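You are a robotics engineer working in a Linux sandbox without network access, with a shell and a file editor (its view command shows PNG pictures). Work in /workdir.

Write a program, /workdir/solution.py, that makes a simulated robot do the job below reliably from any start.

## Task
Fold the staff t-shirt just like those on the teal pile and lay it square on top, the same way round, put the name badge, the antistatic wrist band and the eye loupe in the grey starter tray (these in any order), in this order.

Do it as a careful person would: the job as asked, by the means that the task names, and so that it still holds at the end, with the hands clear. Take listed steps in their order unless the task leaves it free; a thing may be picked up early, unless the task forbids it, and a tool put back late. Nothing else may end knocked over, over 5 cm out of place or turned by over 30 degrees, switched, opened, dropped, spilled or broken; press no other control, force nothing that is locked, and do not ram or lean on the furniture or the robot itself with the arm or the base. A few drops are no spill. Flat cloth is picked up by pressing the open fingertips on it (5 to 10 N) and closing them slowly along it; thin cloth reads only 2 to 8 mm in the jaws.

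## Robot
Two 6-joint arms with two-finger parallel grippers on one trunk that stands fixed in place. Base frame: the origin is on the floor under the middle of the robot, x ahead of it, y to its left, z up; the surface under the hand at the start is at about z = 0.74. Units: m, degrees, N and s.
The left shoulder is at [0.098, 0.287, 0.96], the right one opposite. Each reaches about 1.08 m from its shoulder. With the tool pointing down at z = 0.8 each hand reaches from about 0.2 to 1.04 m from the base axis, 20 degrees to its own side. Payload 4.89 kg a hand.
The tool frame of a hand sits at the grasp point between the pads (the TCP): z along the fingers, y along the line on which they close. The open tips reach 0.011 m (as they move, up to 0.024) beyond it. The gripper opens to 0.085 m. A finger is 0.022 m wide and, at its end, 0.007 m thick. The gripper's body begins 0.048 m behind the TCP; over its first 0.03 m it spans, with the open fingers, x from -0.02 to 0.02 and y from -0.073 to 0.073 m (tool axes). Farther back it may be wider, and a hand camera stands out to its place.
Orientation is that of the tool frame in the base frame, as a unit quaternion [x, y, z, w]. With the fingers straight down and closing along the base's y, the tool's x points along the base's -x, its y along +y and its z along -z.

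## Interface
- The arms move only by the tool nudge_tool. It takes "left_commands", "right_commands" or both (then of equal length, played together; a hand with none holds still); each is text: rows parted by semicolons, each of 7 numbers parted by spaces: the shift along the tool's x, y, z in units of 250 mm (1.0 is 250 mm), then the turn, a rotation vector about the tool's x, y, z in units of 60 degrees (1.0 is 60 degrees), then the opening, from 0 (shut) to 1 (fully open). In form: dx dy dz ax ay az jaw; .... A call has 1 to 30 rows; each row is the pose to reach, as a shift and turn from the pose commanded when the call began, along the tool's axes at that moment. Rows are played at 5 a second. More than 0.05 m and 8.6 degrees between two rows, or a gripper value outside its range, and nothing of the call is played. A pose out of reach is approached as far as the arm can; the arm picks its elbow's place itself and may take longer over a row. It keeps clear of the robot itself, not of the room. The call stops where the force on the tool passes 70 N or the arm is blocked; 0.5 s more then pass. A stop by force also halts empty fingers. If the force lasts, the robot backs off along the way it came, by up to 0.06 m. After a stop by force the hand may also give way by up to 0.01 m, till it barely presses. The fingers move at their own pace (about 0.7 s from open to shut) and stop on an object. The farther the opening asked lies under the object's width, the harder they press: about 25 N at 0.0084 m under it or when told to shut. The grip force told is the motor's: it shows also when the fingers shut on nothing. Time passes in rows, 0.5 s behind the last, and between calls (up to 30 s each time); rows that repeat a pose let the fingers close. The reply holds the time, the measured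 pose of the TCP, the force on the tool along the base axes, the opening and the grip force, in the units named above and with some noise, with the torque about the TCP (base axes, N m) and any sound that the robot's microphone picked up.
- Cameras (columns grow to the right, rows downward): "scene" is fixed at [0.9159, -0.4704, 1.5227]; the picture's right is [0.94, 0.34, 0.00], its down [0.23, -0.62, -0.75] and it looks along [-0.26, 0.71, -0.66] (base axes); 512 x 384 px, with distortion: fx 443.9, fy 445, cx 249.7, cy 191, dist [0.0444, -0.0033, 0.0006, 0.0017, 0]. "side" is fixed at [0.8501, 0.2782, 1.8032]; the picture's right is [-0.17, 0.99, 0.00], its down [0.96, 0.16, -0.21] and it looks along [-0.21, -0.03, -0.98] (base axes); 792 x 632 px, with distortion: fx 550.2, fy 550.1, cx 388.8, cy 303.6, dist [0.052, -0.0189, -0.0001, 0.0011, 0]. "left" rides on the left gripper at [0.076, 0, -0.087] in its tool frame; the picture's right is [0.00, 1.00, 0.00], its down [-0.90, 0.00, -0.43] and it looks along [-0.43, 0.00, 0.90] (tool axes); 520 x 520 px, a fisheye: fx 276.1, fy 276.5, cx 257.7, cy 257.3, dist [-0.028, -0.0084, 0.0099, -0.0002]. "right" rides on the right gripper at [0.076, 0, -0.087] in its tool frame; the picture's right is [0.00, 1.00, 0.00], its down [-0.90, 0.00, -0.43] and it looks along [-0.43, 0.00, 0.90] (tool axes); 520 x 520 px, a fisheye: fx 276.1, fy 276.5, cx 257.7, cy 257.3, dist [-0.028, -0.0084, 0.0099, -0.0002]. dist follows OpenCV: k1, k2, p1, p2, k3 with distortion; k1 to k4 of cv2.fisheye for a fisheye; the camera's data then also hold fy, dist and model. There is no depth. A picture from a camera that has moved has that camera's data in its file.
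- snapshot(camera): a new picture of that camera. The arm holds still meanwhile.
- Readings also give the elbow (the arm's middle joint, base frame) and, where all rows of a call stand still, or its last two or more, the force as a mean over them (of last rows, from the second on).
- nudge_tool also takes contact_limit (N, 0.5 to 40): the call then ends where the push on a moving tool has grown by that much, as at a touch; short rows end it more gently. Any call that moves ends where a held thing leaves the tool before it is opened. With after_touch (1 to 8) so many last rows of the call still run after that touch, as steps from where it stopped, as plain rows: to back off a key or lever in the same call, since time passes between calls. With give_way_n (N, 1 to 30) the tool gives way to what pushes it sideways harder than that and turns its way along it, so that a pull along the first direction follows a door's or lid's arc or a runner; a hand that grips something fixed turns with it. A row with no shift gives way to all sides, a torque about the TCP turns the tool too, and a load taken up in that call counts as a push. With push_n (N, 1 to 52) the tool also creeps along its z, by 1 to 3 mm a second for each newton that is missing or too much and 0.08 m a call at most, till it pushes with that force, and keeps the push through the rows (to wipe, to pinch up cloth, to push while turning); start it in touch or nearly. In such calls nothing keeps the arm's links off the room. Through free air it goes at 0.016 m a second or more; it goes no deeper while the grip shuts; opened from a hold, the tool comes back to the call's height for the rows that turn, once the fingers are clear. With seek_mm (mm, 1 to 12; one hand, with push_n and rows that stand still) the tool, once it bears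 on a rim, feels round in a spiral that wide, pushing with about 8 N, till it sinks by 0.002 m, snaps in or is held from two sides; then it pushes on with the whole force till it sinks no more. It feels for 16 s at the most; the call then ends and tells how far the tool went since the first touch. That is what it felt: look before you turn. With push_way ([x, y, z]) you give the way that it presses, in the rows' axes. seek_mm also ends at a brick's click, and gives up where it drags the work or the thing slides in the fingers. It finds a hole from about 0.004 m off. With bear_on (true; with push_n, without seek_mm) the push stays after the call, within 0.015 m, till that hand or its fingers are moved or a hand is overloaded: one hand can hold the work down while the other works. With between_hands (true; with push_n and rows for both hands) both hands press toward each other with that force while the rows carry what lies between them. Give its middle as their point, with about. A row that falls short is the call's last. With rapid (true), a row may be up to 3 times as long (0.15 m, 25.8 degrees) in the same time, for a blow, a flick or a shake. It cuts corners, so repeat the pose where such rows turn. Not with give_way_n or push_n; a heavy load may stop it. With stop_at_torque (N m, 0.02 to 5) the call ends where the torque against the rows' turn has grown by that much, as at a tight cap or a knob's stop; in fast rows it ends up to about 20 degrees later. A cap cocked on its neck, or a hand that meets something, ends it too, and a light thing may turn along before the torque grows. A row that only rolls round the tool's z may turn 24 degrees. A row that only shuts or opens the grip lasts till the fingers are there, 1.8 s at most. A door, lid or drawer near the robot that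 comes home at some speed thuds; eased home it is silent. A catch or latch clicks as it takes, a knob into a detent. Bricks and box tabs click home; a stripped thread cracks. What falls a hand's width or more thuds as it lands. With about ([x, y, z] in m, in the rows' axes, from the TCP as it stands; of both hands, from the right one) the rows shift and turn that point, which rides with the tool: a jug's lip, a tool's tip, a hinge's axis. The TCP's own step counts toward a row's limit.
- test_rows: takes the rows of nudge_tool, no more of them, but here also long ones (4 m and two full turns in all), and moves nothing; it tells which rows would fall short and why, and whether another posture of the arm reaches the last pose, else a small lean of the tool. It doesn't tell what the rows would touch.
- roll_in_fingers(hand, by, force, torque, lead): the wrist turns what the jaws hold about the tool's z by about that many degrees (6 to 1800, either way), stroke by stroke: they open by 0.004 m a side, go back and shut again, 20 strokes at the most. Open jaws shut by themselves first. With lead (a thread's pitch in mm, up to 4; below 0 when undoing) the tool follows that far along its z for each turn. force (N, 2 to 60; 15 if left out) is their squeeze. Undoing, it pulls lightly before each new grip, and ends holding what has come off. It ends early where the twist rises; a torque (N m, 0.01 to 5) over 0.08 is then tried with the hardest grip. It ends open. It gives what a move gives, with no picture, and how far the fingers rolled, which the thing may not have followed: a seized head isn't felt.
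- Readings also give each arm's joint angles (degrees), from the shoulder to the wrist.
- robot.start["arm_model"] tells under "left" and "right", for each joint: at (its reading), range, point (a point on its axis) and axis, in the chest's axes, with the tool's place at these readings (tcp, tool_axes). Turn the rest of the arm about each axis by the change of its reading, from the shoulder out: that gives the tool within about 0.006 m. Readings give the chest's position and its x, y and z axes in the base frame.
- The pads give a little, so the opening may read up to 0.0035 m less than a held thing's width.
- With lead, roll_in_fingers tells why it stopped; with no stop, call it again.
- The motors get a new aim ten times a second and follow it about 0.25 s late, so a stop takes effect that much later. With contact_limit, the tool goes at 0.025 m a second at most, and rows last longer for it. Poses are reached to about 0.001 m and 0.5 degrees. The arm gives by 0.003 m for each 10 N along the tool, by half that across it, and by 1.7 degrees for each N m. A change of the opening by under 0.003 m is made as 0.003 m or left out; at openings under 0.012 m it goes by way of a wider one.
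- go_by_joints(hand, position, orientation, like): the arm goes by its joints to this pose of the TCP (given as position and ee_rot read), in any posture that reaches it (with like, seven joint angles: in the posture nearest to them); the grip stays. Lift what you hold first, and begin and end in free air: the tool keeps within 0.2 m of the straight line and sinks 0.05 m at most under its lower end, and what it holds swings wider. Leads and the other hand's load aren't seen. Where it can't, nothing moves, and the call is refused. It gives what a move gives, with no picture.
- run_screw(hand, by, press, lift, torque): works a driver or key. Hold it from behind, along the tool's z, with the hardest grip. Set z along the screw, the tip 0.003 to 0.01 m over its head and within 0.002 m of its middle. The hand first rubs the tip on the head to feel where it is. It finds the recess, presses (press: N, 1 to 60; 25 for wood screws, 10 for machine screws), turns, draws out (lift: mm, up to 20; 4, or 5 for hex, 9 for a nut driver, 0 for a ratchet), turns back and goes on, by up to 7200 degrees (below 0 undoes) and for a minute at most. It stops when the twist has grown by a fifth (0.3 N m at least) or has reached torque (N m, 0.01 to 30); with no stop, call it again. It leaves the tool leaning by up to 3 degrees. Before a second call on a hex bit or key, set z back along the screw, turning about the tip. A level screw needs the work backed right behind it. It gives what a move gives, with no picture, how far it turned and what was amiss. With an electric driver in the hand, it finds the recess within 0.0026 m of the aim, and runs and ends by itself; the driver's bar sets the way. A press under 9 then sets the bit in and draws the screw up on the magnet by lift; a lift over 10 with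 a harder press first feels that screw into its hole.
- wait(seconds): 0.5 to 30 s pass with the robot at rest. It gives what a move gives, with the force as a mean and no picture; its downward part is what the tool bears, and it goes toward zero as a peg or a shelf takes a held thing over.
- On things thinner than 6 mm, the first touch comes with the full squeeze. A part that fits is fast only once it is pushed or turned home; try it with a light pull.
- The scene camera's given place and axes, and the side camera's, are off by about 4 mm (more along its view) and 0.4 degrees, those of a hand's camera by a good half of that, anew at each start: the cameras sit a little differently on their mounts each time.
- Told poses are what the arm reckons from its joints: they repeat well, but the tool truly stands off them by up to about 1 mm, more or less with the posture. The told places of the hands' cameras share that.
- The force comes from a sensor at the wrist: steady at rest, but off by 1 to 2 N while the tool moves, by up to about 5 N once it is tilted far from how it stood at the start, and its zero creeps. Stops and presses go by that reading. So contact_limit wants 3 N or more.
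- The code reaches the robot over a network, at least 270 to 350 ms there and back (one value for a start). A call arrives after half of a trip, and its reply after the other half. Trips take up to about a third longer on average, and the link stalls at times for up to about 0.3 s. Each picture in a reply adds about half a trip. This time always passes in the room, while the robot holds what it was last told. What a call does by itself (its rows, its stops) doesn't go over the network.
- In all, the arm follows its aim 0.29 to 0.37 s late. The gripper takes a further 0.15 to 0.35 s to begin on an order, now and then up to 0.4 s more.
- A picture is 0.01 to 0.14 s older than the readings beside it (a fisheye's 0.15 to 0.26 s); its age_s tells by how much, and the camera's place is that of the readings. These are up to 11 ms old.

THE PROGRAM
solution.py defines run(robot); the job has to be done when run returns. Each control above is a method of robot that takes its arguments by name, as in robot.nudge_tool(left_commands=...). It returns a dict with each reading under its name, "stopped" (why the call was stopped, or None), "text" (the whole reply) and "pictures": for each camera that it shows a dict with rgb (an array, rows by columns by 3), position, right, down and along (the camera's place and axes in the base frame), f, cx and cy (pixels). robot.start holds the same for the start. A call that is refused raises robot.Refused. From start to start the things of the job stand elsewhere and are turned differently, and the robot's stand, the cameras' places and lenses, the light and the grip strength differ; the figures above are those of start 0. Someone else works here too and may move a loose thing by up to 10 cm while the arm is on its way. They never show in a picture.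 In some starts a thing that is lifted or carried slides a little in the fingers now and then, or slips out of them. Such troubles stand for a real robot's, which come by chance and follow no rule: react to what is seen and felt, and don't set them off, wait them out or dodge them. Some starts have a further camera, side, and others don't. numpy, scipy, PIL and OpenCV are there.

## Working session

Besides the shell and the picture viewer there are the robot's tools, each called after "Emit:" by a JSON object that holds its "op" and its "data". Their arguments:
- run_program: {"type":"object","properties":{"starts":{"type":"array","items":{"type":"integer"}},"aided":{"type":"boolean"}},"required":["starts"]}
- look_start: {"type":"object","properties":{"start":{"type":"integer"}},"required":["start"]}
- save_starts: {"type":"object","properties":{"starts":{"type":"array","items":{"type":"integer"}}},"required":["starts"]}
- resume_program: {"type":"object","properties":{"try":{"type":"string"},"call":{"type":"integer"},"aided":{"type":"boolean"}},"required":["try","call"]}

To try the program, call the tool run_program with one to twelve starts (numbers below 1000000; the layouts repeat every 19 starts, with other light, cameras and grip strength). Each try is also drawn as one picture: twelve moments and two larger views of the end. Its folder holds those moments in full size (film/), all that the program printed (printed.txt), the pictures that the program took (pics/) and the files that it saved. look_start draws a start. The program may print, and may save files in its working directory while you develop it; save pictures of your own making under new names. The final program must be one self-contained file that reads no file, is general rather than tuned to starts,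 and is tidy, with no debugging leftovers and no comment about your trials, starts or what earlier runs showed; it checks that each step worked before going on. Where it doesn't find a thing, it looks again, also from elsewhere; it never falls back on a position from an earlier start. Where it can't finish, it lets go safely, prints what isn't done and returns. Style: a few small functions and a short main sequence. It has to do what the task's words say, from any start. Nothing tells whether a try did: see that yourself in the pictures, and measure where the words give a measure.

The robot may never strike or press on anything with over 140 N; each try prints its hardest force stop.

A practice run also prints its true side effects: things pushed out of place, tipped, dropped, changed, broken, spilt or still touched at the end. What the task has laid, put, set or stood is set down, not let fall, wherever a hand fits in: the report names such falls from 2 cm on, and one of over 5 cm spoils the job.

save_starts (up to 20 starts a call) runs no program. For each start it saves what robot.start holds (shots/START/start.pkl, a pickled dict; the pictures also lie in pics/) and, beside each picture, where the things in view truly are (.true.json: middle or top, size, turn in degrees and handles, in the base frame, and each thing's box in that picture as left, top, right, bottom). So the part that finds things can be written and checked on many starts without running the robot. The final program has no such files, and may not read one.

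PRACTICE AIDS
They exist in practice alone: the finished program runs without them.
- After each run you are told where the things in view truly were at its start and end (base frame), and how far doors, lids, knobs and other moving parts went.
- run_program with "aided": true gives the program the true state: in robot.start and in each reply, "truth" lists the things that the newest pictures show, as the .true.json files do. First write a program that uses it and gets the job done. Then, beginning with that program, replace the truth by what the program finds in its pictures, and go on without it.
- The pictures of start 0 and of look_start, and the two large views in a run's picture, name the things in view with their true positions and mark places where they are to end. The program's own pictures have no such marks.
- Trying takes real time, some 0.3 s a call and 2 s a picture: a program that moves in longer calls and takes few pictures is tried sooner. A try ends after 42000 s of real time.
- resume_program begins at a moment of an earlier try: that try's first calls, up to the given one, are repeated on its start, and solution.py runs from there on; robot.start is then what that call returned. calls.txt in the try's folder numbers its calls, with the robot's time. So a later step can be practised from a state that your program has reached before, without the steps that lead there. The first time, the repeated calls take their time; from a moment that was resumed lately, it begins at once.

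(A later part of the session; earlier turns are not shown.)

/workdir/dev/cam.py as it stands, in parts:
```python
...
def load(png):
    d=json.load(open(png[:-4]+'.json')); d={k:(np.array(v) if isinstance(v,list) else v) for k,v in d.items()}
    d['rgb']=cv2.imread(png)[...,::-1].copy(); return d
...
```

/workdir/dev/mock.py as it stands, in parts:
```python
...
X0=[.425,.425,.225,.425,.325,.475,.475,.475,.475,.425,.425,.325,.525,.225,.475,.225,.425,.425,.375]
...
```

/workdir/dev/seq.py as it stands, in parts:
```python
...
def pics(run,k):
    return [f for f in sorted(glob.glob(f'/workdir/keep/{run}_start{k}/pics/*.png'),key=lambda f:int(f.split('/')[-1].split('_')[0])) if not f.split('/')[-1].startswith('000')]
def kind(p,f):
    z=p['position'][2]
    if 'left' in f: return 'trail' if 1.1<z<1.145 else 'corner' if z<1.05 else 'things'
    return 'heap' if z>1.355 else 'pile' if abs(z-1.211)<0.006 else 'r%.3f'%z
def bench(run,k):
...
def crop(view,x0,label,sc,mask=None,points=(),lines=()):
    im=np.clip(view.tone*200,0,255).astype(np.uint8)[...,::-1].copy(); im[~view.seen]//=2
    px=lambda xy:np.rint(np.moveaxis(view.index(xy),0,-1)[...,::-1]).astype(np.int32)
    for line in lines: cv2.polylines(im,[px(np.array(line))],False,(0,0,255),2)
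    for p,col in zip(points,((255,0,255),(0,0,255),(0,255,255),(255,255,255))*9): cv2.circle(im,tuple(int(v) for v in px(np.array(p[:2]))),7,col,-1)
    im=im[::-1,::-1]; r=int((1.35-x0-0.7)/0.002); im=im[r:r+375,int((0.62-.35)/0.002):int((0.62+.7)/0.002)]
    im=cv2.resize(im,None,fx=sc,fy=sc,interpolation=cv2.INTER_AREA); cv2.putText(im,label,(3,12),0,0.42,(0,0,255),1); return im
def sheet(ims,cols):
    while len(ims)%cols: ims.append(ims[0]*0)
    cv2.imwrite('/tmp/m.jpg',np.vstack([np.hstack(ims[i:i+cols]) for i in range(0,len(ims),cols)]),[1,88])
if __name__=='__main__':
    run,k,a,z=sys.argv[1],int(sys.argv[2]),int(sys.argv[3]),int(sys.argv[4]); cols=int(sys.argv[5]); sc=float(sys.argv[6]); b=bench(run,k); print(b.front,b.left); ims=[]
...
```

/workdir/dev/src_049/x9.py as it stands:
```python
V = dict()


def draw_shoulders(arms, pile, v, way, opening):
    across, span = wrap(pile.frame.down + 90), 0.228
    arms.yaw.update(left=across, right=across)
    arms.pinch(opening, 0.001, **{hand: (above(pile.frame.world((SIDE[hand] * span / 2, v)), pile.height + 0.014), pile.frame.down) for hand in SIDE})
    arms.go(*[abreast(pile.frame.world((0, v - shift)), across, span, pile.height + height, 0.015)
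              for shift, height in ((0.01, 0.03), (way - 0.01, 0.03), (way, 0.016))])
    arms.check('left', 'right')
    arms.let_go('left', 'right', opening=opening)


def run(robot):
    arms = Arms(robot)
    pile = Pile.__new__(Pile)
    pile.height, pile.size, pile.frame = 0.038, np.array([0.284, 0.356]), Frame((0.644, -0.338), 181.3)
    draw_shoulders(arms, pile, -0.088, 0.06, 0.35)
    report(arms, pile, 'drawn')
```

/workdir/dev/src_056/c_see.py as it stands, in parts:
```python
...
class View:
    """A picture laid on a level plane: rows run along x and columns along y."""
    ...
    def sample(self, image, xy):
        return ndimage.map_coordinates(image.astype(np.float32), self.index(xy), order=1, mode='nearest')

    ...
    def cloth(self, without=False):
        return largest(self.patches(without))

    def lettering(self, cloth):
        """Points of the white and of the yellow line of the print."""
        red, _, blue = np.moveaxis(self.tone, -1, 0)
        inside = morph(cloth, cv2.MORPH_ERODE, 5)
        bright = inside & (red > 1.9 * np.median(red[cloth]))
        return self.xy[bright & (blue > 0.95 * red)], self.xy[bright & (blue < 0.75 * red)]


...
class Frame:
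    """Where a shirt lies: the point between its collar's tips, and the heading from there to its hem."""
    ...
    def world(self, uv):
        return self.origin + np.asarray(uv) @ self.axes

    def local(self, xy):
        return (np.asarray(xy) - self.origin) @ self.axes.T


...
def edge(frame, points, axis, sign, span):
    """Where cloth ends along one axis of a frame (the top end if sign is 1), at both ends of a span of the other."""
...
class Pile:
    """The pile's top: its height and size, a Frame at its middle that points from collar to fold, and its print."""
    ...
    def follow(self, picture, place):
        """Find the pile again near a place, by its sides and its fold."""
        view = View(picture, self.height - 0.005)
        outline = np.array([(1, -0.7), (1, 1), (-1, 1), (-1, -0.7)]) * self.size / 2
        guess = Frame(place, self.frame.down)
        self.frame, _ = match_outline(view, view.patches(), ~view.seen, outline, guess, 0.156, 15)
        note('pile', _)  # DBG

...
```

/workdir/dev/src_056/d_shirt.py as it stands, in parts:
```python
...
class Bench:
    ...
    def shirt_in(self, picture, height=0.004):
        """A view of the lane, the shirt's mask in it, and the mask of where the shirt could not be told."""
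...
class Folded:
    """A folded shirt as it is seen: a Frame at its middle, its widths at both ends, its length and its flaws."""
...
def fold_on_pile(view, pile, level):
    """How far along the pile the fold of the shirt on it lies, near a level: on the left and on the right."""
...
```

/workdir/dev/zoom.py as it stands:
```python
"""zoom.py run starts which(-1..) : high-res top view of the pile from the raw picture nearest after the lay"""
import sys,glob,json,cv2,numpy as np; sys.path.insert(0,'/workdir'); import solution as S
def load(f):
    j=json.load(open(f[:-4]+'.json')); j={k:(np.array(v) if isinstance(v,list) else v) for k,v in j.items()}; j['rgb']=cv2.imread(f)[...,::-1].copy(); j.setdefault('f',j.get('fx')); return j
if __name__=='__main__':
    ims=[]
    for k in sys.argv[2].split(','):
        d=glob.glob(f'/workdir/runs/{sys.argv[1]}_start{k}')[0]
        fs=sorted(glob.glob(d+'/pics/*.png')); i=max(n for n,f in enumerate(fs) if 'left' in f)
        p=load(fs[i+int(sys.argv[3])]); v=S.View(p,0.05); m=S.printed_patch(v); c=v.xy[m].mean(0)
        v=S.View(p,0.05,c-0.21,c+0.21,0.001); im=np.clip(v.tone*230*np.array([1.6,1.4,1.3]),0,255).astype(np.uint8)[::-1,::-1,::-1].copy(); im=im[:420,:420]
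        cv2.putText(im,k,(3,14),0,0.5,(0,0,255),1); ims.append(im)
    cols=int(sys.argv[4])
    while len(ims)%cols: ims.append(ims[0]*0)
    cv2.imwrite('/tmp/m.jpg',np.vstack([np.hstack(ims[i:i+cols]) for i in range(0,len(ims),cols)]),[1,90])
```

View /tmp/m.jpg

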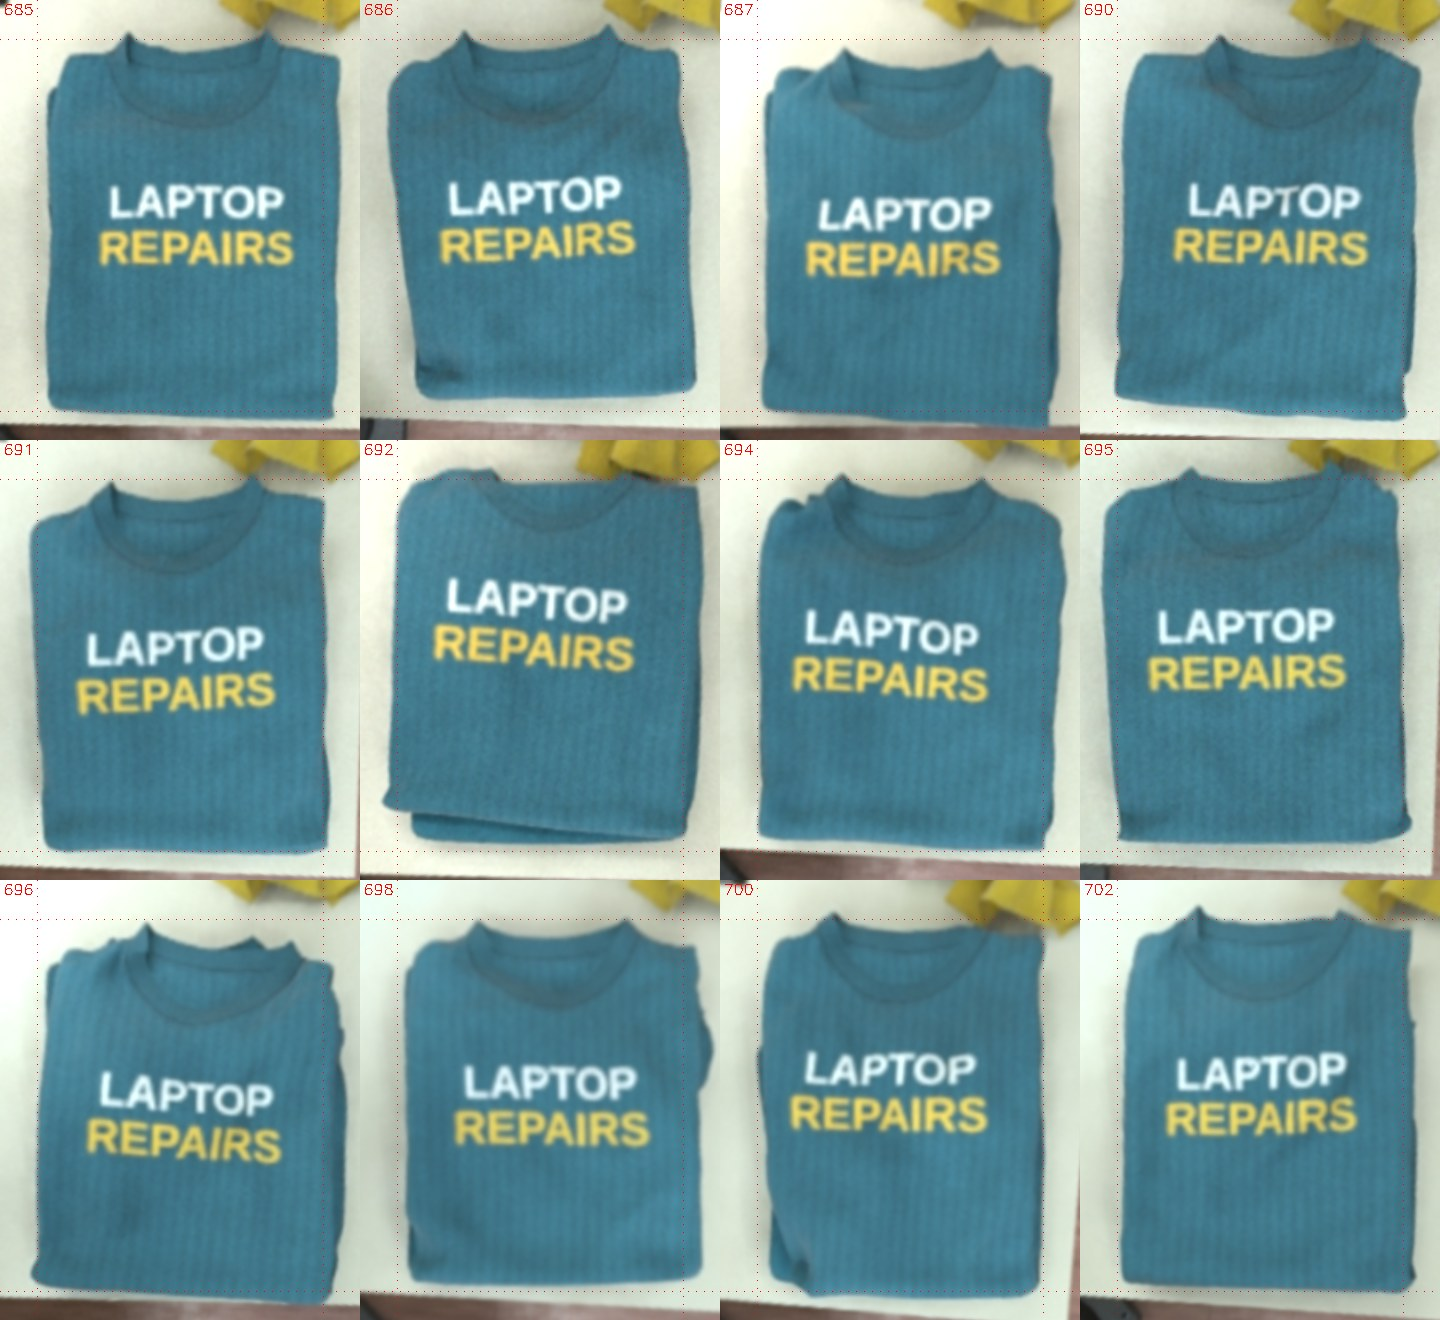

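```bash
cd /workdir/dev; cat > r56.py <<'EOF'
"""r56.py run k...: the pile pictures before and after the draw back"""
import sys; sys.path.insert(0,'/workdir/dev')
from seq import *
run=sys.argv[1]
for k in sys.argv[2:]:
    F=pics(run,k)
    print(k,[(f.split('/')[-1].split('_')[0],f.split('_')[-1][0],np.round(load(f)['position'],2).tolist()) for f in F if 'right' in f][-9:])
EOF
python3 r56.py 056 692 698 685; grep -hE 'middles|past over|laid over|check' ../runs/053_*/printed.txt
```

```text
692 [('090', 'r', [0.59, -0.12, 1.26]), ('097', 'r', [0.65, -0.44, 1.21]), ('103', 'r', [0.53, -0.44, 1.21]), ('113', 'r', [0.51, -0.43, 1.22]), ('120', 'r', [0.43, -0.43, 1.3]), ('126', 'r', [0.65, -0.45, 1.21]), ('132', 'r', [0.64, -0.45, 1.21]), ('137', 'r', [0.65, -0.45, 1.21]), ('143', 'r', [0.65, -0.64, 1.21])]
698 [('197', 'r', [0.7, -0.25, 1.26]), ('212', 'r', [0.63, -0.2, 1.3]), ('219', 'r', [0.6, -0.16, 1.26]), ('227', 'r', [0.6, -0.11, 1.26]), ('235', 'r', [0.6, -0.02, 1.26]), ('242', 'r', [0.63, -0.31, 1.21]), ('251', 'r', [0.61, -0.31, 1.22]), ('257', 'r', [0.54, -0.31, 1.3]), ('263', 'r', [0.63, -0.57, 1.21])]
685 [('152', 'r', [0.65, -0.25, 1.26]), ('169', 'r', [0.58, -0.24, 1.3]), ('176', 'r', [0.56, -0.18, 1.26]), ('184', 'r', [0.55, -0.15, 1.26]), ('192', 'r', [0.55, -0.05, 1.26]), ('198', 'r', [0.59, -0.36, 1.21]), ('207', 'r', [0.57, -0.36, 1.22]), ('213', 'r', [0.49, -0.36, 1.3]), ('219', 'r', [0.57, -0.62, 1.21])]
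```

```bash
cd /workdir; sed -n '78,125p' runs/056_start692/calls.txt | cut -c1-150
```

```text
78 314.3 s nudge_tool
79 320.5 s nudge_tool
80 325.9 s nudge_tool
81 328.9 s nudge_tool
82 334.4 s nudge_tool
83 334.8 s snapshot
84 340.3 s nudge_tool
85 348.5 s nudge_tool
86 352.7 s nudge_tool
87 355.9 s nudge_tool
88 361.3 s nudge_tool
89 361.7 s snapshot
90 365.3 s nudge_tool
91 375.9 s nudge_tool
92 377.9 s nudge_tool
93 380.9 s nudge_tool
94 381.2 s snapshot
95 385.3 s nudge_tool
96 391.5 s nudge_tool
97 393.5 s nudge_tool
98 397.3 s nudge_tool
99 397.7 s snapshot
100 401.8 s nudge_tool
101 408.0 s nudge_tool
102 410.0 s nudge_tool
103 413.8 s nudge_tool
104 414.2 s snapshot
105 418.3 s nudge_tool
106 430.3 s nudge_tool
107 432.4 s nudge_tool
108 436.1 s nudge_tool
109 436.6 s snapshot
110 439.9 s nudge_tool
111 440.3 s snapshot
112 446.0 s nudge_tool
113 446.4 s snapshot
114 449.0 s nudge_tool
115 451.6 s nudge_tool
116 453.8 s nudge_tool
117 457.8 s nudge_tool
118 461.3 s nudge_tool
119 464.3 s nudge_tool
120 468.4 s nudge_tool
121 468.8 s snapshot
122 476.0 s nudge_tool
123 476.3 s snapshot
124 478.3 s nudge_tool
125 480.9 s nudge_tool
```

```bash
cd /workdir/dev; grep -aE 'middles|past|laid|check' ../runs/053_*/printed.txt ../keep/053_*/printed.txt 2>/dev/null | cut -c1-200 | head -40; cat > r56.py <<'EOF'
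"""r56.py run k...: the pile pictures before and after the draw back"""
import sys; sys.path.insert(0,'/workdir/dev')
from seq import *
run=sys.argv[1]; ims=[]
def tile(p,fr,size,label,h=0.05):
    x,y=fr.origin; v=S.View(p,h,(x-.27,y-.27),(x+.27,y+.27),0.0015); m=v.cloth()
    g=fr.world(np.stack(np.meshgrid(np.arange(.18,-.18,-.0015),np.arange(-.24,.215,.0015)),-1))
    im=np.dstack([v.sample(v.tone[...,c],g) for c in (2,1,0)]); im=np.clip(im*110/np.median(v.tone[m],0)[::-1]*(1.25,1.1,.6),0,255).astype(np.uint8)[:300,:240].copy()
    for a in range(0,300,6):
        for u in (-1,1): im[a,120+int(u*size[0]/2/.0015)]=(0,0,255)
    for a in range(0,240,6):
        for w in (-1,1): im[160+int(w*size[1]/2/.0015),a]=(0,0,255)
    cv2.putText(im,label,(3,14),0,.45,(0,0,255),1); return im
def stages(run,k):
    F=[f for f in pics(run,k)]; P=[load(f) for f in F if 'right' in f]
    pile=S.Pile(P[2],0.038)
    i=max(j for j,p in enumerate(P) if abs(p['position'][2]-1.3)<0.01)
    return pile,P[i-2],P[i-1],P[i],P[-1]
if __name__=='__main__':
  for k in sys.argv[2:]:
    pile,bare,past,laid,last=stages(run,k)
    pile.follow(bare,bare['position'][:2]+(0.056,0)); fr=pile.frame
    view=S.View(past,pile.height+0.015); pts=view.xy[view.cloth()]
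    e=[[S.edge(fr,pts,0,s,vs).mean() for s in (-1,1)] for vs in ((-0.15,-0.08),(0.04,0.15))]
    lv=S.fold_on_pile(view,pile,-0.03)
    v2=S.View(laid,pile.height+0.01); c=v2.cloth(); e2=[[S.edge(fr,v2.xy[c],0,s,vs).mean() for s in (-1,1)] for vs in ((-0.15,-0.08),(0.04,0.15))]
    w=fr.local(v2.lettering(c)[0]).mean(0)
    print(k,'size',pile.size.round(3),'lying/middle',np.mean(e,1).round(3),'levels',np.round(list(lv.values()),3),'laid far/near',np.mean(e2,1).round(3),'print',w.round(3),'own',pile.lettering.round(3))
    ims+=[tile(past,fr,pile.size,k+' past'),tile(laid,fr,pile.size,'laid')]
  sheet(ims,6)
EOF
python3 r56.py 056 685 686 687 690 691 692 694 695 696 698 700 702
```

```text
685 size [0.282 0.354] lying/middle [ 0.002 -0.004] levels [-0.068 -0.06 ] laid far/near [-0.009 -0.008] print [-0.015 -0.027] own [-0.003  0.003]
686 size [0.28  0.352] lying/middle [-0.012 -0.004] levels [-0.056 -0.056] laid far/near [ 0.01  -0.008] print [ 0.005 -0.029] own [-0.003  0.003]
687 size [0.28  0.354] lying/middle [ 0.002 -0.001] levels [-0.094 -0.078] laid far/near [-0.001 -0.003] print [ 0.002 -0.019] own [-0.001  0.003]
690 size [0.284 0.356] lying/middle [-0.002 -0.001] levels [-0.08 -0.07] laid far/near [-0.005 -0.003] print [-0.013 -0.023] own [-0.002  0.001]
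691 size [0.282 0.352] lying/middle [ 0.001 -0.001] levels [-0.082 -0.072] laid far/near [ 0.004 -0.001] print [ 0.002 -0.023] own [-0.004  0.001]
692 size [0.284 0.358] lying/middle [ 0.001 -0.   ] levels [-0.066 -0.056] laid far/near [ 0.007 -0.006] print [ 0.013 -0.033] own [-0.     0.002]
694 size [0.283 0.354] lying/middle [-0.007 -0.003] levels [-0.054 -0.056] laid far/near [-0.01  -0.006] print [ 0.008 -0.034] own [-0.003  0.002]
695 size [0.282 0.354] lying/middle [ 0.005 -0.004] levels [-0.082 -0.076] laid far/near [ 0.007 -0.002] print [ 0.007 -0.041] own [-0.002  0.002]
696 size [0.284 0.356] lying/middle [0.003 0.003] levels [-0.078 -0.068] laid far/near [ 0.001 -0.003] print [ 0.003 -0.019] own [-0.002  0.002]
698 size [0.282 0.352] lying/middle [0.005 0.018] levels [-0.07  -0.074] laid far/near [0.01  0.009] print [ 0.013 -0.021] own [-0.002  0.001]
700 size [0.279 0.35 ] lying/middle [-0.002 -0.002] levels [-0.054 -0.056] laid far/near [ 0.001 -0.004] print [ 0.009 -0.043] own [-0.003  0.001]
702 size [0.281 0.352] lying/middle [-0.  0.] levels [-0.07  -0.056] laid far/near [-0.003 -0.004] print [ 0.002 -0.035] own [-0.001  0.002]
```

View /tmp/m.jpg

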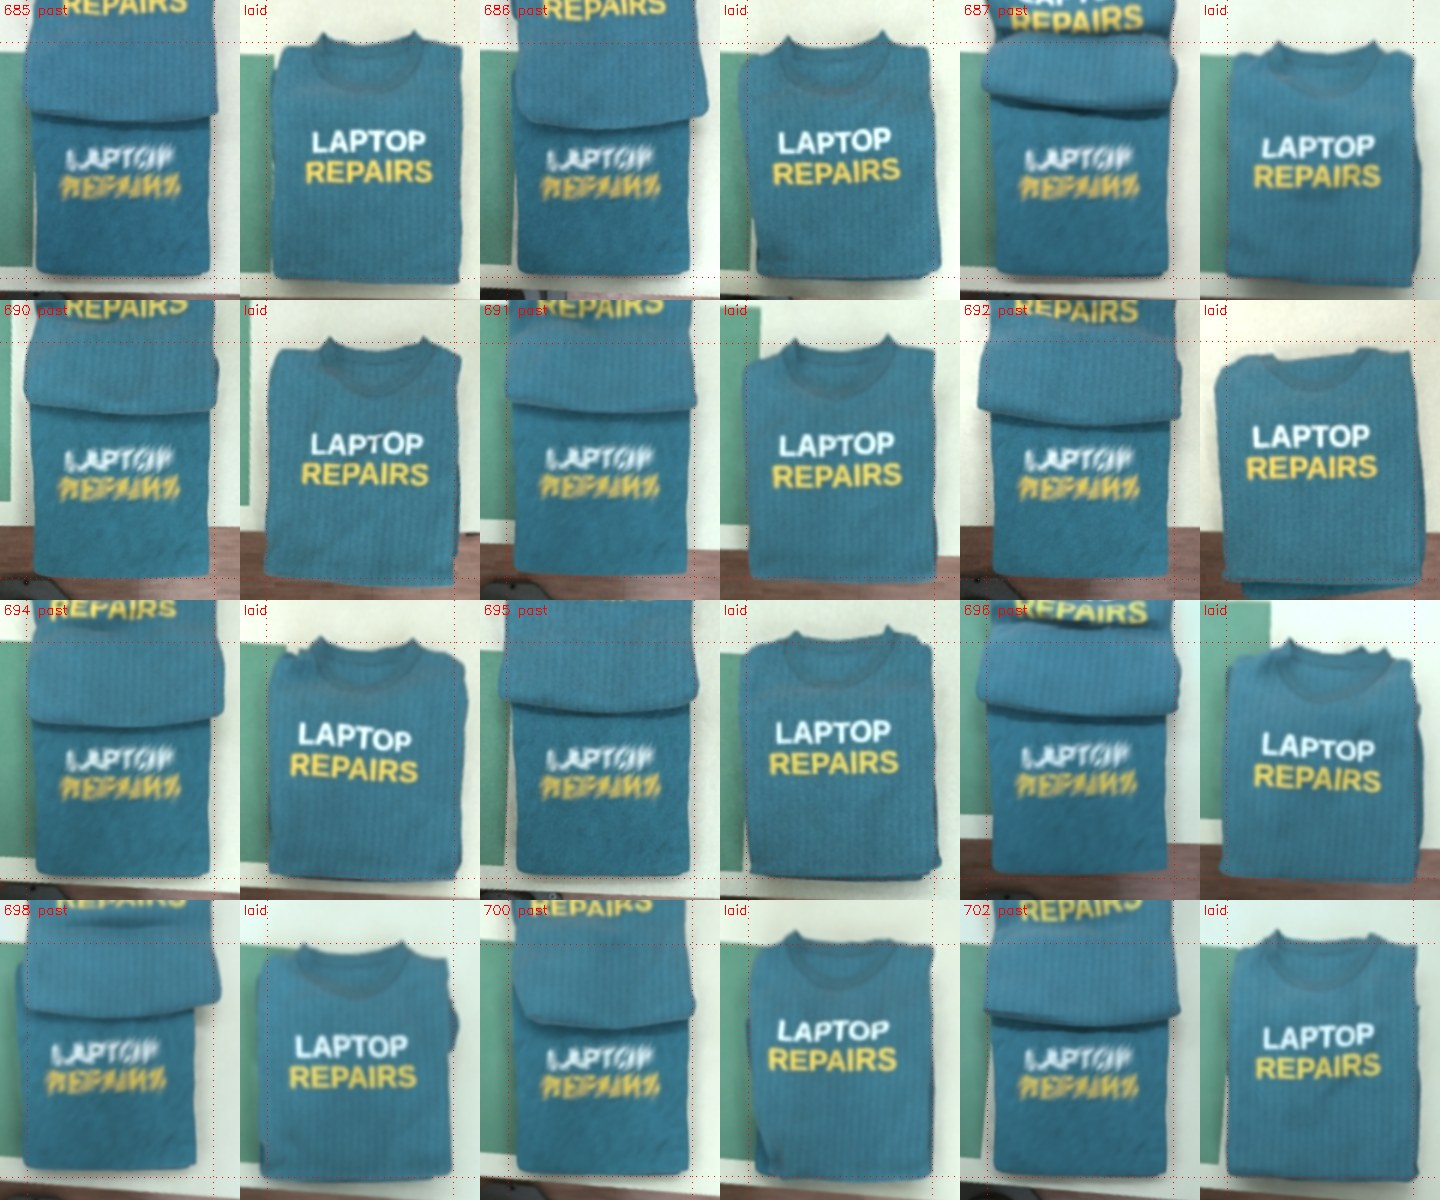

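```bash
cd /workdir; ls keep | tr '\n' ' ' | cut -c1-1500; echo; find keep runs shots -name '*.true.json' | xargs grep -l 'folded teal' 2>/dev/null | awk -F/ '{print $1"/"$2}' | sort | uniq -c | tail -30; ls runs/053_start671 keep/053_start671 | head -30
```

```text
051_start646 051_start648 051_start650 051_start651 051_start654 051_start655 051_start658 051_start659 051_start661 051_start662 051_start663 051_start664 053_start665 053_start667 053_start669 053_start670 053_start671 053_start673 053_start674 053_start677 053_start678 053_start680 053_start682 053_start683 056_start685 056_start686 056_start687 056_start690 056_start691 056_start692 056_start694 056_start695 056_start696 056_start698 056_start700 056_start702 

keep/053_start671:
calls.txt
log.txt
pics
printed.txt
trace.txt

runs/053_start671:
calls.txt
film
film.png
log.txt
pics
printed.txt
solution.py
trace.txt
v01_heap.png
v02_heap.png
v03_trail.png
v04_diagonal.png
v05_heap.png
v06_trail.png
v07_diagonal.png
v08_heap.png
v09_trail.png
v10_diagonal.png
v11_heap.png
v12_trail.png
v13_diagonal.png
v14_heap.png
```

```bash
cd /workdir; grep -aE 'middles|past|laid|check|slid' keep/053_*/log.txt | cut -c10-200 | head -70; ls keep/053_start671/pics | head -12; ls runs/056_start700/film | tail; grep -l folded -r shots start0 pics 2>/dev/null | head
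```

```text
start665/log.txt:slid [0.0, 0.0] 180.0
start665/log.txt:slid [-0.001, 0.002] 182.0
start665/log.txt:slid [-0.013, 0.005] 181.3
start665/log.txt:past over [-0.002, 0.117] [0.001, -0.004] print [-0.002, -0.048]
start665/log.txt:middles 0.002 -0.001 levels -0.075 -0.059
start665/log.txt:laid over [-0.002, 0.02] [0.006, 0.0] print [0.002, -0.029]
start665/log.txt:check [0.006, 0.005] [0.009, 0.022] own print [-0.003, 0.002]
start665/log.txt:slid [0.003, -0.003] 181.0
start665/log.txt:slid [0.007, 0.007] 182.7
start665/log.txt:slid [0.007, -0.0] 181.0
start667/log.txt:slid [0.001, 0.003] 181.2
start667/log.txt:slid [-0.0, 0.002] 182.6
start667/log.txt:past over [0.002, 0.122] [-0.001, -0.003] print [0.001, -0.142]
start667/log.txt:middles 0.002 -0.004 levels -0.06 -0.062
start667/log.txt:laid over [0.003, 0.012] [0.009, -0.001] print [0.001, -0.024]
start667/log.txt:check [0.002, 0.0] [0.014, 0.016] own print [-0.001, 0.002]
start667/log.txt:slid [-0.011, -0.005] 179.6
start667/log.txt:slid [-0.003, 0.002] 181.6
start669/log.txt:slid [0.0, -0.004] 180.3
start670/log.txt:slid [0.0, 0.002] 180.0
start670/log.txt:slid [-0.005, 0.006] 182.3
start670/log.txt:slid [-0.011, 0.011] 181.0
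start670/log.txt:past over [-0.0, 0.129] [0.011, -0.007] print [0.01, -0.094]
start670/log.txt:middles 0.005 0.002 levels -0.109 -0.093
start670/log.txt:laid over [0.019, 0.004] [-0.001, 0.001] print [-0.012, -0.013]
start670/log.txt:check [0.012, 0.011] [0.02, 0.007] own print [0.0, 0.003]
start670/log.txt:slid [-0.011, 0.002] 180.7
start670/log.txt:slid [-0.016, -0.009] 178.3
start671/log.txt:slid [0.0, 0.001] 180.0
start671/log.txt:slid [-0.001, 0.007] 180.7
start671/log.txt:slid [-0.014, 0.009] 181.0
start671/log.txt:past over [0.006, 0.128] [0.02, -0.004] print [0.002, -0.14]
start671/log.txt:middles 0.0 -0.001 levels -0.097 -0.083
start671/log.txt:laid over [-0.0, 0.011] [0.022, 0.0] print [0.015, -0.032]
start671/log.txt:check [0.017, 0.007] [0.026, 0.015] own print [-0.001, 0.001]
start671/log.txt:slid [-0.004, -0.008] 179.3
start671/log.txt:slid [-0.003, -0.004] 180.7
start673/log.txt:slid [0.001, -0.002] 181.0
start673/log.txt:slid [-0.003, 0.002] 182.3
start673/log.txt:slid [-0.013, 0.006] 182.0
start674/log.txt:slid [0.0, -0.001] 180.0
start678/log.txt:slid [0.0, 0.006] 177.9
start680/log.txt:slid [0.001, 0.001] 180.0
start680/log.txt:slid [-0.003, 0.002] 182.0
start680/log.txt:past over [-0.008, 0.136] [-0.006, -0.002] print [-0.001, -0.136]
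start680/log.txt:middles 0.001 -0.004 levels -0.083 -0.075
start680/log.txt:laid over [-0.006, 0.01] [-0.001, -0.0] print [0.002, -0.015]
start680/log.txt:check [0.0, 0.009] [-0.006, 0.014] own print [0.002, 0.002]
start680/log.txt:slid [-0.016, -0.0] 180.3
start680/log.txt:slid [-0.007, -0.001] 180.7
start682/log.txt:slid [0.001, 0.001] 182.0
start682/log.txt:slid [-0.003, 0.004] 183.3
start682/log.txt:past over [-0.006, 0.13] [0.008, -0.003] print [-0.004, -0.126]
start682/log.txt:middles 0.005 -0.004 levels -0.093 -0.079
start682/log.txt:laid over [0.006, 0.015] [0.003, 0.001] print [-0.002, -0.027]
start682/log.txt:check [0.0, 0.002] [0.012, 0.018] own print [-0.002, 0.002]
start682/log.txt:slid [-0.008, -0.003] 180.0
start682/log.txt:slid [-0.004, 0.001] 183.0
start683/log.txt:slid [-0.001, -0.002] 180.9
start683/log.txt:slid [-0.004, -0.001] 183.6
start683/log.txt:past over [0.001, 0.125] [-0.002, -0.002] print [0.015, -0.114]
start683/log.txt:middles -0.001 -0.003 levels -0.069 -0.063
start683/log.txt:laid over [-0.0, 0.014] [0.012, 0.001] print [0.019, -0.025]
start683/log.txt:check [0.022, 0.002] [0.015, 0.019] own print [-0.003, 0.003]
start683/log.txt:slid [-0.014, -0.005] 181.9
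start683/log.txt:slid [-0.007, -0.002] 181.9
000_left.json
000_left.png
000_right.json
000_right.png
000_scene.json
000_scene.png
000_side.json
000_side.png
002_right.json
002_right.png
005_left.json
005_left.png
02_46s.png
03_73s.png
04_94s.png
05_119s.png
06_155s.png
07_194s.png
08_234s.png
09_295s.png
10_375s.png
11_444s.png
```

```bash
cd /workdir/dev; cat > r57.py <<'EOF'
import sys; sys.path.insert(0,'/workdir/dev')
from seq import *
ims=[]
for k,a,z in ((685,7,15),(698,7,15),(694,6,14)):
    b=bench('056',k); b.missed=[]
    for i,f in list(enumerate(pics('056',k)))[a:z]:
        p=load(f); t=kind(p,f); view,cloth,_=b.shirt_in(p,0.01)
        if abs(p['position'][2]-1.26)<0.012 and p['position'][1]>-0.22:
            try:
                F=S.Folded(view,cloth,S.Frame(view.xy[cloth].mean(0),90)); print(k,i,'w',F.widths.round(3),'l %.3f skew %.3f out %.3f'%(F.length,F.skew,F.sticking))
            except S.Trouble as e: print(k,i,e)
        ims.append(crop(view,X0[k%19],f'{k} {i} {t}',0.66))
sheet(ims,4)
EOF
python3 r57.py; tail -3 ../keep/053_start674/trace.txt | cut -c1-80; grep -a 't=' ../keep/053_start674/trace.txt | tail -1 | cut -c1-60; ls -ld --time-style=full-iso ../runs/056_* | awk '{print $7,$9}'
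```

```text
685 10 w [0.262 0.267] l 0.664 skew 0.001 out 0.012
685 11 w [0.277 0.275] l 0.386 skew 0.014 out 0.022
685 12 w [0.29  0.261] l 0.227 skew 0.025 out 0.036
698 10 w [0.272 0.275] l 0.662 skew 0.000 out 0.010
698 11 w [0.269 0.299] l 0.366 skew -0.010 out 0.011
# pinching 1 [0.65, 0.0, 0.744] -82.923 0 0
   t=853.3/15682 l[0.652, 0.001, 0.77] f[0.2, -0.1, -0.2] w43.2 r[0.668, -0.418,
        own [[0.65, 0.013, 0.745], [0.536, -0.241, 0.75], [0.7, -0.395, 1.03], [
   t=853.3/15682 l[0.652, 0.001, 0.77] f[0.2, -0.1, -0.2] w4
23:06:15.757982334 ../runs/056_start685
21:45:15.589777340 ../runs/056_start686
21:50:11.377789816 ../runs/056_start687
21:53:32.333798292 ../runs/056_start690
21:47:18.345782518 ../runs/056_start691
21:50:37.839555616 ../runs/056_start692
23:09:04.121989435 ../runs/056_start694
21:51:49.205793942 ../runs/056_start695
21:56:19.769805354 ../runs/056_start696
23:16:39.582008646 ../runs/056_start698
21:42:00.805769125 ../runs/056_start700
21:46:19.861780051 ../runs/056_start702
```

View /tmp/m.jpg

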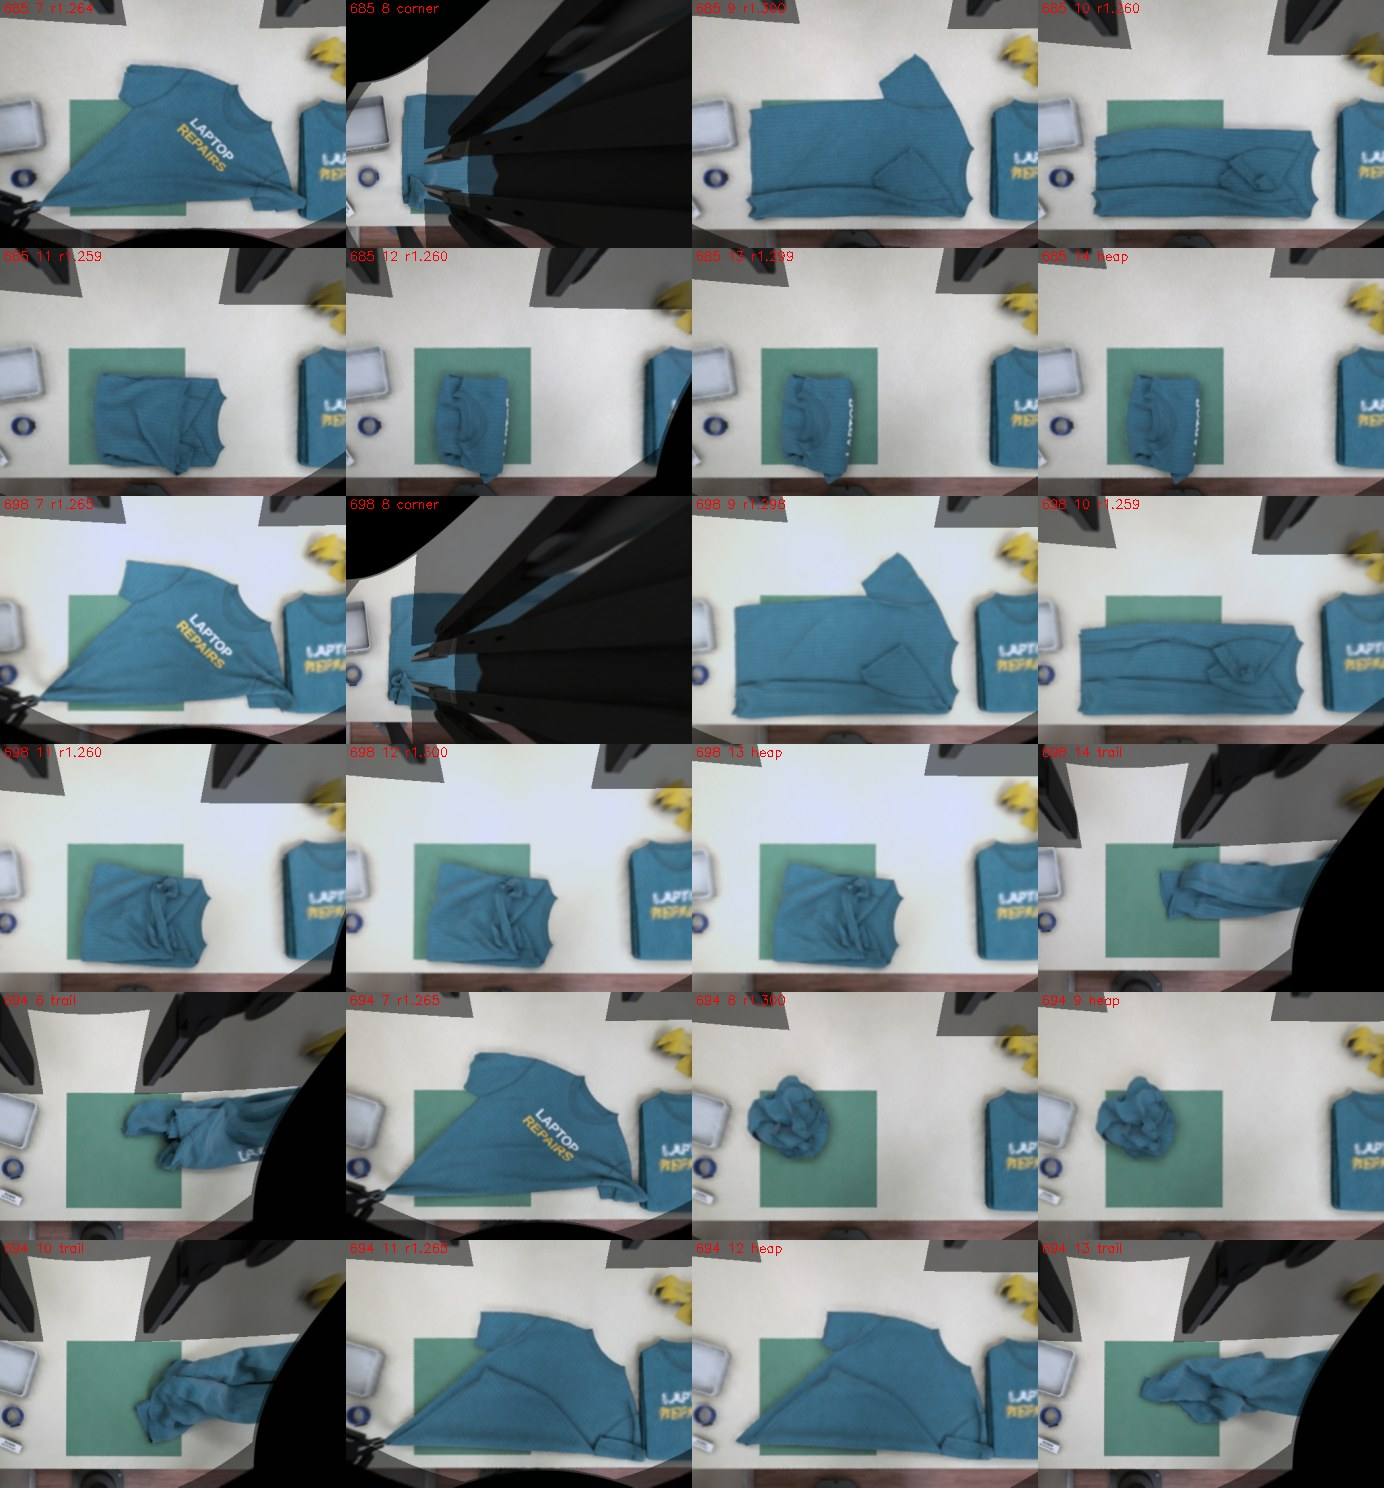

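```bash
cd /workdir/dev; cat > r58.py <<'EOF'
import sys; sys.path.insert(0,'/workdir/dev'); sys.argv=['','056']
from r56 import *
CASES={'051':[646,648,650,651,655,659,661,662,663,664],'053':[665,667,670,671,680,682,683],'056':[685,686,687,690,691,692,694,695,696,698,700,702]}
if __name__=='__main__':
  for run,ks in CASES.items():
    for k in ks:
        P=[load(f) for f in pics(run,k) if 'right' in f]; pile=S.Pile(P[2],0.038)
        i=max(j for j,p in enumerate(P) if abs(p['position'][2]-1.3)<0.01 and abs(P[j-1]['position'][2]-1.22)<0.006)
        bare,laid=P[i-2],P[i]
        pile.follow(bare,bare['position'][:2]+(0.056,0)); was=pile.frame; pile.follow(laid,was.origin); fr=pile.frame
        view=S.View(laid,pile.height+0.01); c=view.cloth(); end=pile.size[1]/2
        vs=np.arange(end-0.08,end-0.004,S.CELL); out=[]
        for side in 1,-1:
            band=fr.world(np.stack(np.meshgrid(side*np.arange(0.07,0.12,S.CELL),vs),-1))
            shade=np.median(view.sample(np.log(view.rgb[...,2]),band),axis=1); st=np.convolve(shade,[-1,-1,-1,0,1,1,1],'valid')/3
            out+=['short %.3f step %.2f'%(end-vs[3+st.argmax()],st.max())]
        w=fr.local(view.lettering(c)[0]).mean(0)-pile.lettering; L=fr.local(view.xy[c])
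        print(run,k,*out,'print',w.round(3),'over',(np.ptp(L,axis=0)-pile.size).round(3),'moved',was.local(fr.origin).round(3),round(fr.down-was.down,1),sep='  ')
EOF
python3 r58.py
```

```text
051  646  short 0.012 step 0.16  short 0.020 step 0.24  print  [-0.015 -0.044]  over  [0.003 0.009]  moved  [0.002 0.012]  0.0
051  648  short 0.012 step 0.18  short 0.012 step 0.07  print  [ 0.002 -0.021]  over  [0.021 0.012]  moved  [0.012 0.005]  -0.3
051  650  short 0.018 step 0.33  short 0.028 step 0.37  print  [ 0.015 -0.048]  over  [0.026 0.028]  moved  [0.002 0.019]  0.0
051  651  short 0.012 step 0.08  short 0.012 step 0.04  print  [-0.002 -0.029]  over  [0.014 0.006]  moved  [0.005 0.004]  1.7
051  655  short 0.012 step 0.17  short 0.012 step 0.05  print  [ 0.003 -0.034]  over  [0.011 0.025]  moved  [0.011 0.002]  0.0
051  659  short 0.042 step 0.07  short 0.012 step 0.03  print  [ 0.015 -0.028]  over  [0.02  0.017]  moved  [0.004 0.008]  -1.0
051  661  short 0.012 step 0.37  short 0.032 step 0.02  print  [ 0.003 -0.029]  over  [0.01  0.012]  moved  [-0.006  0.004]  -0.3
051  662  short 0.016 step 0.37  short 0.018 step 0.29  print  [ 0.02 -0.05]  over  [0.016 0.011]  moved  [-0.002  0.016]  -0.3
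051  663  short 0.012 step 0.09  short 0.034 step 0.05  print  [ 0.008 -0.019]  over  [0.008 0.018]  moved  [ 0.002 -0.   ]  0.7
051  664  short 0.036 step 0.06  short 0.012 step 0.07  print  [ 0.023 -0.023]  over  [0.024 0.009]  moved  [0.004 0.002]  -1.3
053  665  short 0.036 step 0.04  short 0.074 step 0.01  print  [ 0.005 -0.034]  over  [0.006 0.023]  moved  [0.001 0.001]  0.0
053  667  short 0.012 step 0.23  short 0.012 step 0.09  print  [ 0.002 -0.028]  over  [0.016 0.016]  moved  [-0.011  0.004]  -3.3
053  670  short 0.012 step 0.17  short 0.012 step 0.12  print  [-0.011 -0.018]  over  [0.022 0.008]  moved  [0.009 0.001]  -1.0
053  671  short 0.012 step 0.14  short 0.012 step 0.04  print  [ 0.016 -0.035]  over  [0.022 0.014]  moved  [-0.006  0.003]  0.7
053  680  short 0.012 step 0.20  short 0.012 step 0.07  print  [ 0.001 -0.018]  over  [-0.003  0.011]  moved  [-0.002  0.005]  -1.7
053  682  short 0.012 step 0.24  short 0.012 step 0.04  print  [ 0.   -0.03]  over  [0.012 0.017]  moved  [-0.007  0.004]  -1.3
053  683  short 0.012 step 0.14  short 0.012 step 0.06  print  [ 0.021 -0.03 ]  over  [0.016 0.019]  moved  [-0.007  0.004]  -0.3
056  685  short 0.012 step 0.10  short 0.032 step 0.04  print  [ 0.002 -0.038]  over  [0.015 0.025]  moved  [-0.013  0.008]  -2.0
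056  686  short 0.012 step 0.10  short 0.026 step 0.02  print  [ 0.011 -0.036]  over  [0.014 0.021]  moved  [-0.004  0.004]  2.7
056  687  short 0.012 step 0.17  short 0.012 step 0.11  print  [ 0.006 -0.03 ]  over  [0.019 0.015]  moved  [-0.001  0.008]  -3.0
056  690  short 0.012 step 0.05  short 0.064 step 0.02  print  [-0.006 -0.031]  over  [0.013 0.019]  moved  [-0.003  0.007]  -3.0
056  691  short 0.040 step 0.04  short 0.032 step 0.03  print  [ 0.008 -0.031]  over  [0.013 0.017]  moved  [-0.002  0.007]  -0.3
056  692  short 0.028 step 0.32  short 0.012 step 0.16  print  [ 0.023 -0.061]  over  [0.027 0.012]  moved  [-0.014  0.024]  4.3
056  694  short 0.012 step 0.10  short 0.042 step 0.02  print  [ 0.029 -0.04 ]  over  [0.019 0.012]  moved  [-0.016  0.006]  -3.0
056  695  short 0.012 step 0.16  short 0.012 step 0.18  print  [ 0.013 -0.045]  over  [0.026 0.027]  moved  [-0.003  0.003]  -0.7
056  696  short 0.012 step 0.06  short 0.012 step 0.04  print  [-0.003 -0.023]  over  [0.021 0.003]  moved  [0.008 0.003]  -1.3
056  698  short 0.038 step 0.04  short 0.036 step 0.04  print  [-0.001 -0.027]  over  [0.022 0.005]  moved  [0.016 0.006]  0.7
056  700  short 0.040 step 0.09  short 0.030 step 0.04  print  [ 0.015 -0.051]  over  [0.005 0.027]  moved  [-0.003  0.007]  1.0
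056  702  short 0.012 step 0.18  short 0.012 step 0.09  print  [ 0.007 -0.041]  over  [0.012 0.02 ]  moved  [-0.003  0.004]  -1.7
```

```bash
cd /workdir; grep -ah '# fold\|# bench' keep/053_*/trace.txt | cut -c1-110; grep -a -A14 '# fold right' keep/053_start671/trace.txt | grep -av ' own ' | cut -c1-200; cd dev; cat > /tmp/p.py <<'EOF'
import sys; sys.path.insert(0,'/workdir/dev'); sys.argv=['','056']
from r56 import *
P=[load(f) for f in pics('056',692) if 'right' in f]; b=bench('056',692); pile=S.Pile(P[2],0.038)
i=max(j for j,p in enumerate(P) if abs(p['position'][2]-1.3)<0.01)
for p in P[3:i-1]:
    if abs(p['position'][2]-1.211)<0.005: pile.follow(p,p['position'][:2]+(0.056,0)); print(pile.frame.origin,pile.frame.down)
view,cloth,_=b.shirt_in(P[i-4],0.01); F=S.Folded(view,cloth,S.Frame(view.xy[cloth].mean(0),90))
print(pile.size,pile.home.origin,pile.home.down,pile.lettering,F.widths,F.length)
EOF
python3 /tmp/p.py; cat ../src/x9.py | head -20; sed -n '76,84p' ../runs/056_start692/calls.txt
```

```text
# bench 0.428 0.127 [0.65, -0.634] [0.28, 0.352] 0.038 lack 0.126
# fold left -0.075 0.294 expected -0.019
# fold right -0.059 0.285 expected -0.019
# bench 0.242 0.191 [0.45, -0.595] [0.284, 0.356] 0.038 lack 0.103
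# fold left -0.06 0.306 expected -0.028
# fold right -0.062 0.266 expected -0.028
# bench 0.33 0.226 [0.55, -0.638] [0.282, 0.352] 0.038 lack 0.024
# bench 0.482 0.235 [0.702, -0.633] [0.28, 0.352] 0.038 lack 0.019
# fold left -0.109 0.364 expected -0.039
# fold right -0.093 0.34 expected -0.039
# bench 0.48 0.158 [0.701, -0.632] [0.28, 0.35] 0.038 lack 0.097
# fold left -0.097 0.231 expected -0.029
# fold right -0.083 0.288 expected -0.029
# bench 0.478 0.128 [0.7, -0.637] [0.28, 0.352] 0.04 lack 0.122
# bench 0.428 0.192 [0.649, -0.635] [0.282, 0.354] 0.038 lack 0.061
# bench 0.528 0.234 [0.753, -0.637] [0.282, 0.354] 0.039 lack 0.017
# bench 0.244 0.225 [0.444, -0.616] [0.284, 0.356] 0.037 lack 0.048
# bench 0.246 0.121 [0.447, -0.608] [0.282, 0.354] 0.037 lack 0.159
# fold left -0.083 0.382 expected -0.033
# fold right -0.075 0.235 expected -0.033
# bench 0.432 0.172 [0.653, -0.564] [0.281, 0.351] 0.039 lack 0.151
# fold left -0.093 0.303 expected -0.035
# fold right -0.079 0.283 expected -0.035
# bench 0.38 0.237 [0.603, -0.536] [0.282, 0.354] 0.039 lack 0.116
# fold left -0.069 0.328 expected -0.027
# fold right -0.063 0.342 expected -0.027
# fold right -0.083 0.288 expected -0.029
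## middles 0.0 -0.001 levels -0.097 -0.083
# pinching 1 [0.705, -0.247, 0.796] -89.0 9 0
# pinching -1 [0.695, -0.489, 0.796] -89.0 0 0
   t=722.4/13176 l[0.705, -0.244, 0.822] f[-0.6, 0.5, 0.8] w42.9 r[0.696, -0.49, 0.822] f[0.4, -0.7, 1.0] w42.9  
   t=733.1/13579 l[0.706, -0.245, 0.812] f[-0.5, 0.9, 7.0] w7.6 r[0.696, -0.489, 0.812] f[-2.3, -0.7, 6.8] w6.5 {'push_n': 7, 'push_way': [0.0799, 0.0028, 0.9968]} 
## pinch 7.6 6.5
   t=737.6/13738 l[0.448, -0.246, 0.816] f[1.0, 0.1, 2.3] w6.5 r[0.432, -0.495, 0.82] f[1.2, -0.4, 0.7] w4.9  
   t=740.8/13821 l[0.461, -0.223, 0.891] f[-1.3, -1.3, -0.1] w42.6 r[0.412, -0.495, 0.91] f[-0.7, -0.5, 0.5] w43.3  
   t=746.1/13825 l[0.453, 0.335, 1.125] f[0.6, 0.5, 0.7] w42.6 r[0.527, -0.371, 1.224] f[-0.6, -0.4, 0.1] w85.1  
[ 0.70117047 -0.76105948] 180.33333333333334
[ 0.70295653 -0.43859526] 181.0
[ 0.58097681 -0.43384287] 179.66666666666666
[0.284 0.358] [ 0.70099485 -0.63753813] 179.33333333333334 [-1.87914426e-05  2.25974900e-03] [0.29287453 0.29655527] 0.2320353462234388


class Cut(Exception):
    pass


job, plain_trace = run, trace


def log(*a):
    line = ' '.join(str(np.round(x, 3).tolist() if isinstance(x, (np.ndarray, float, np.floating)) else x) for x in a) + '\n'
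    open('log.txt', 'a').write(line); open('trace.txt', 'a').write('## ' + line)


def trace(arms, options):
    plain_trace(arms, options)
    if 'truth' in arms.robot.start and arms.state['time_s'] > 850:
        raise Cut


76 304.1 s nudge_tool
77 310.2 s nudge_tool
78 314.3 s nudge_tool
79 320.5 s nudge_tool
80 325.9 s nudge_tool
81 328.9 s nudge_tool
82 334.4 s nudge_tool
83 334.8 s snapshot
84 340.3 s nudge_tool
```

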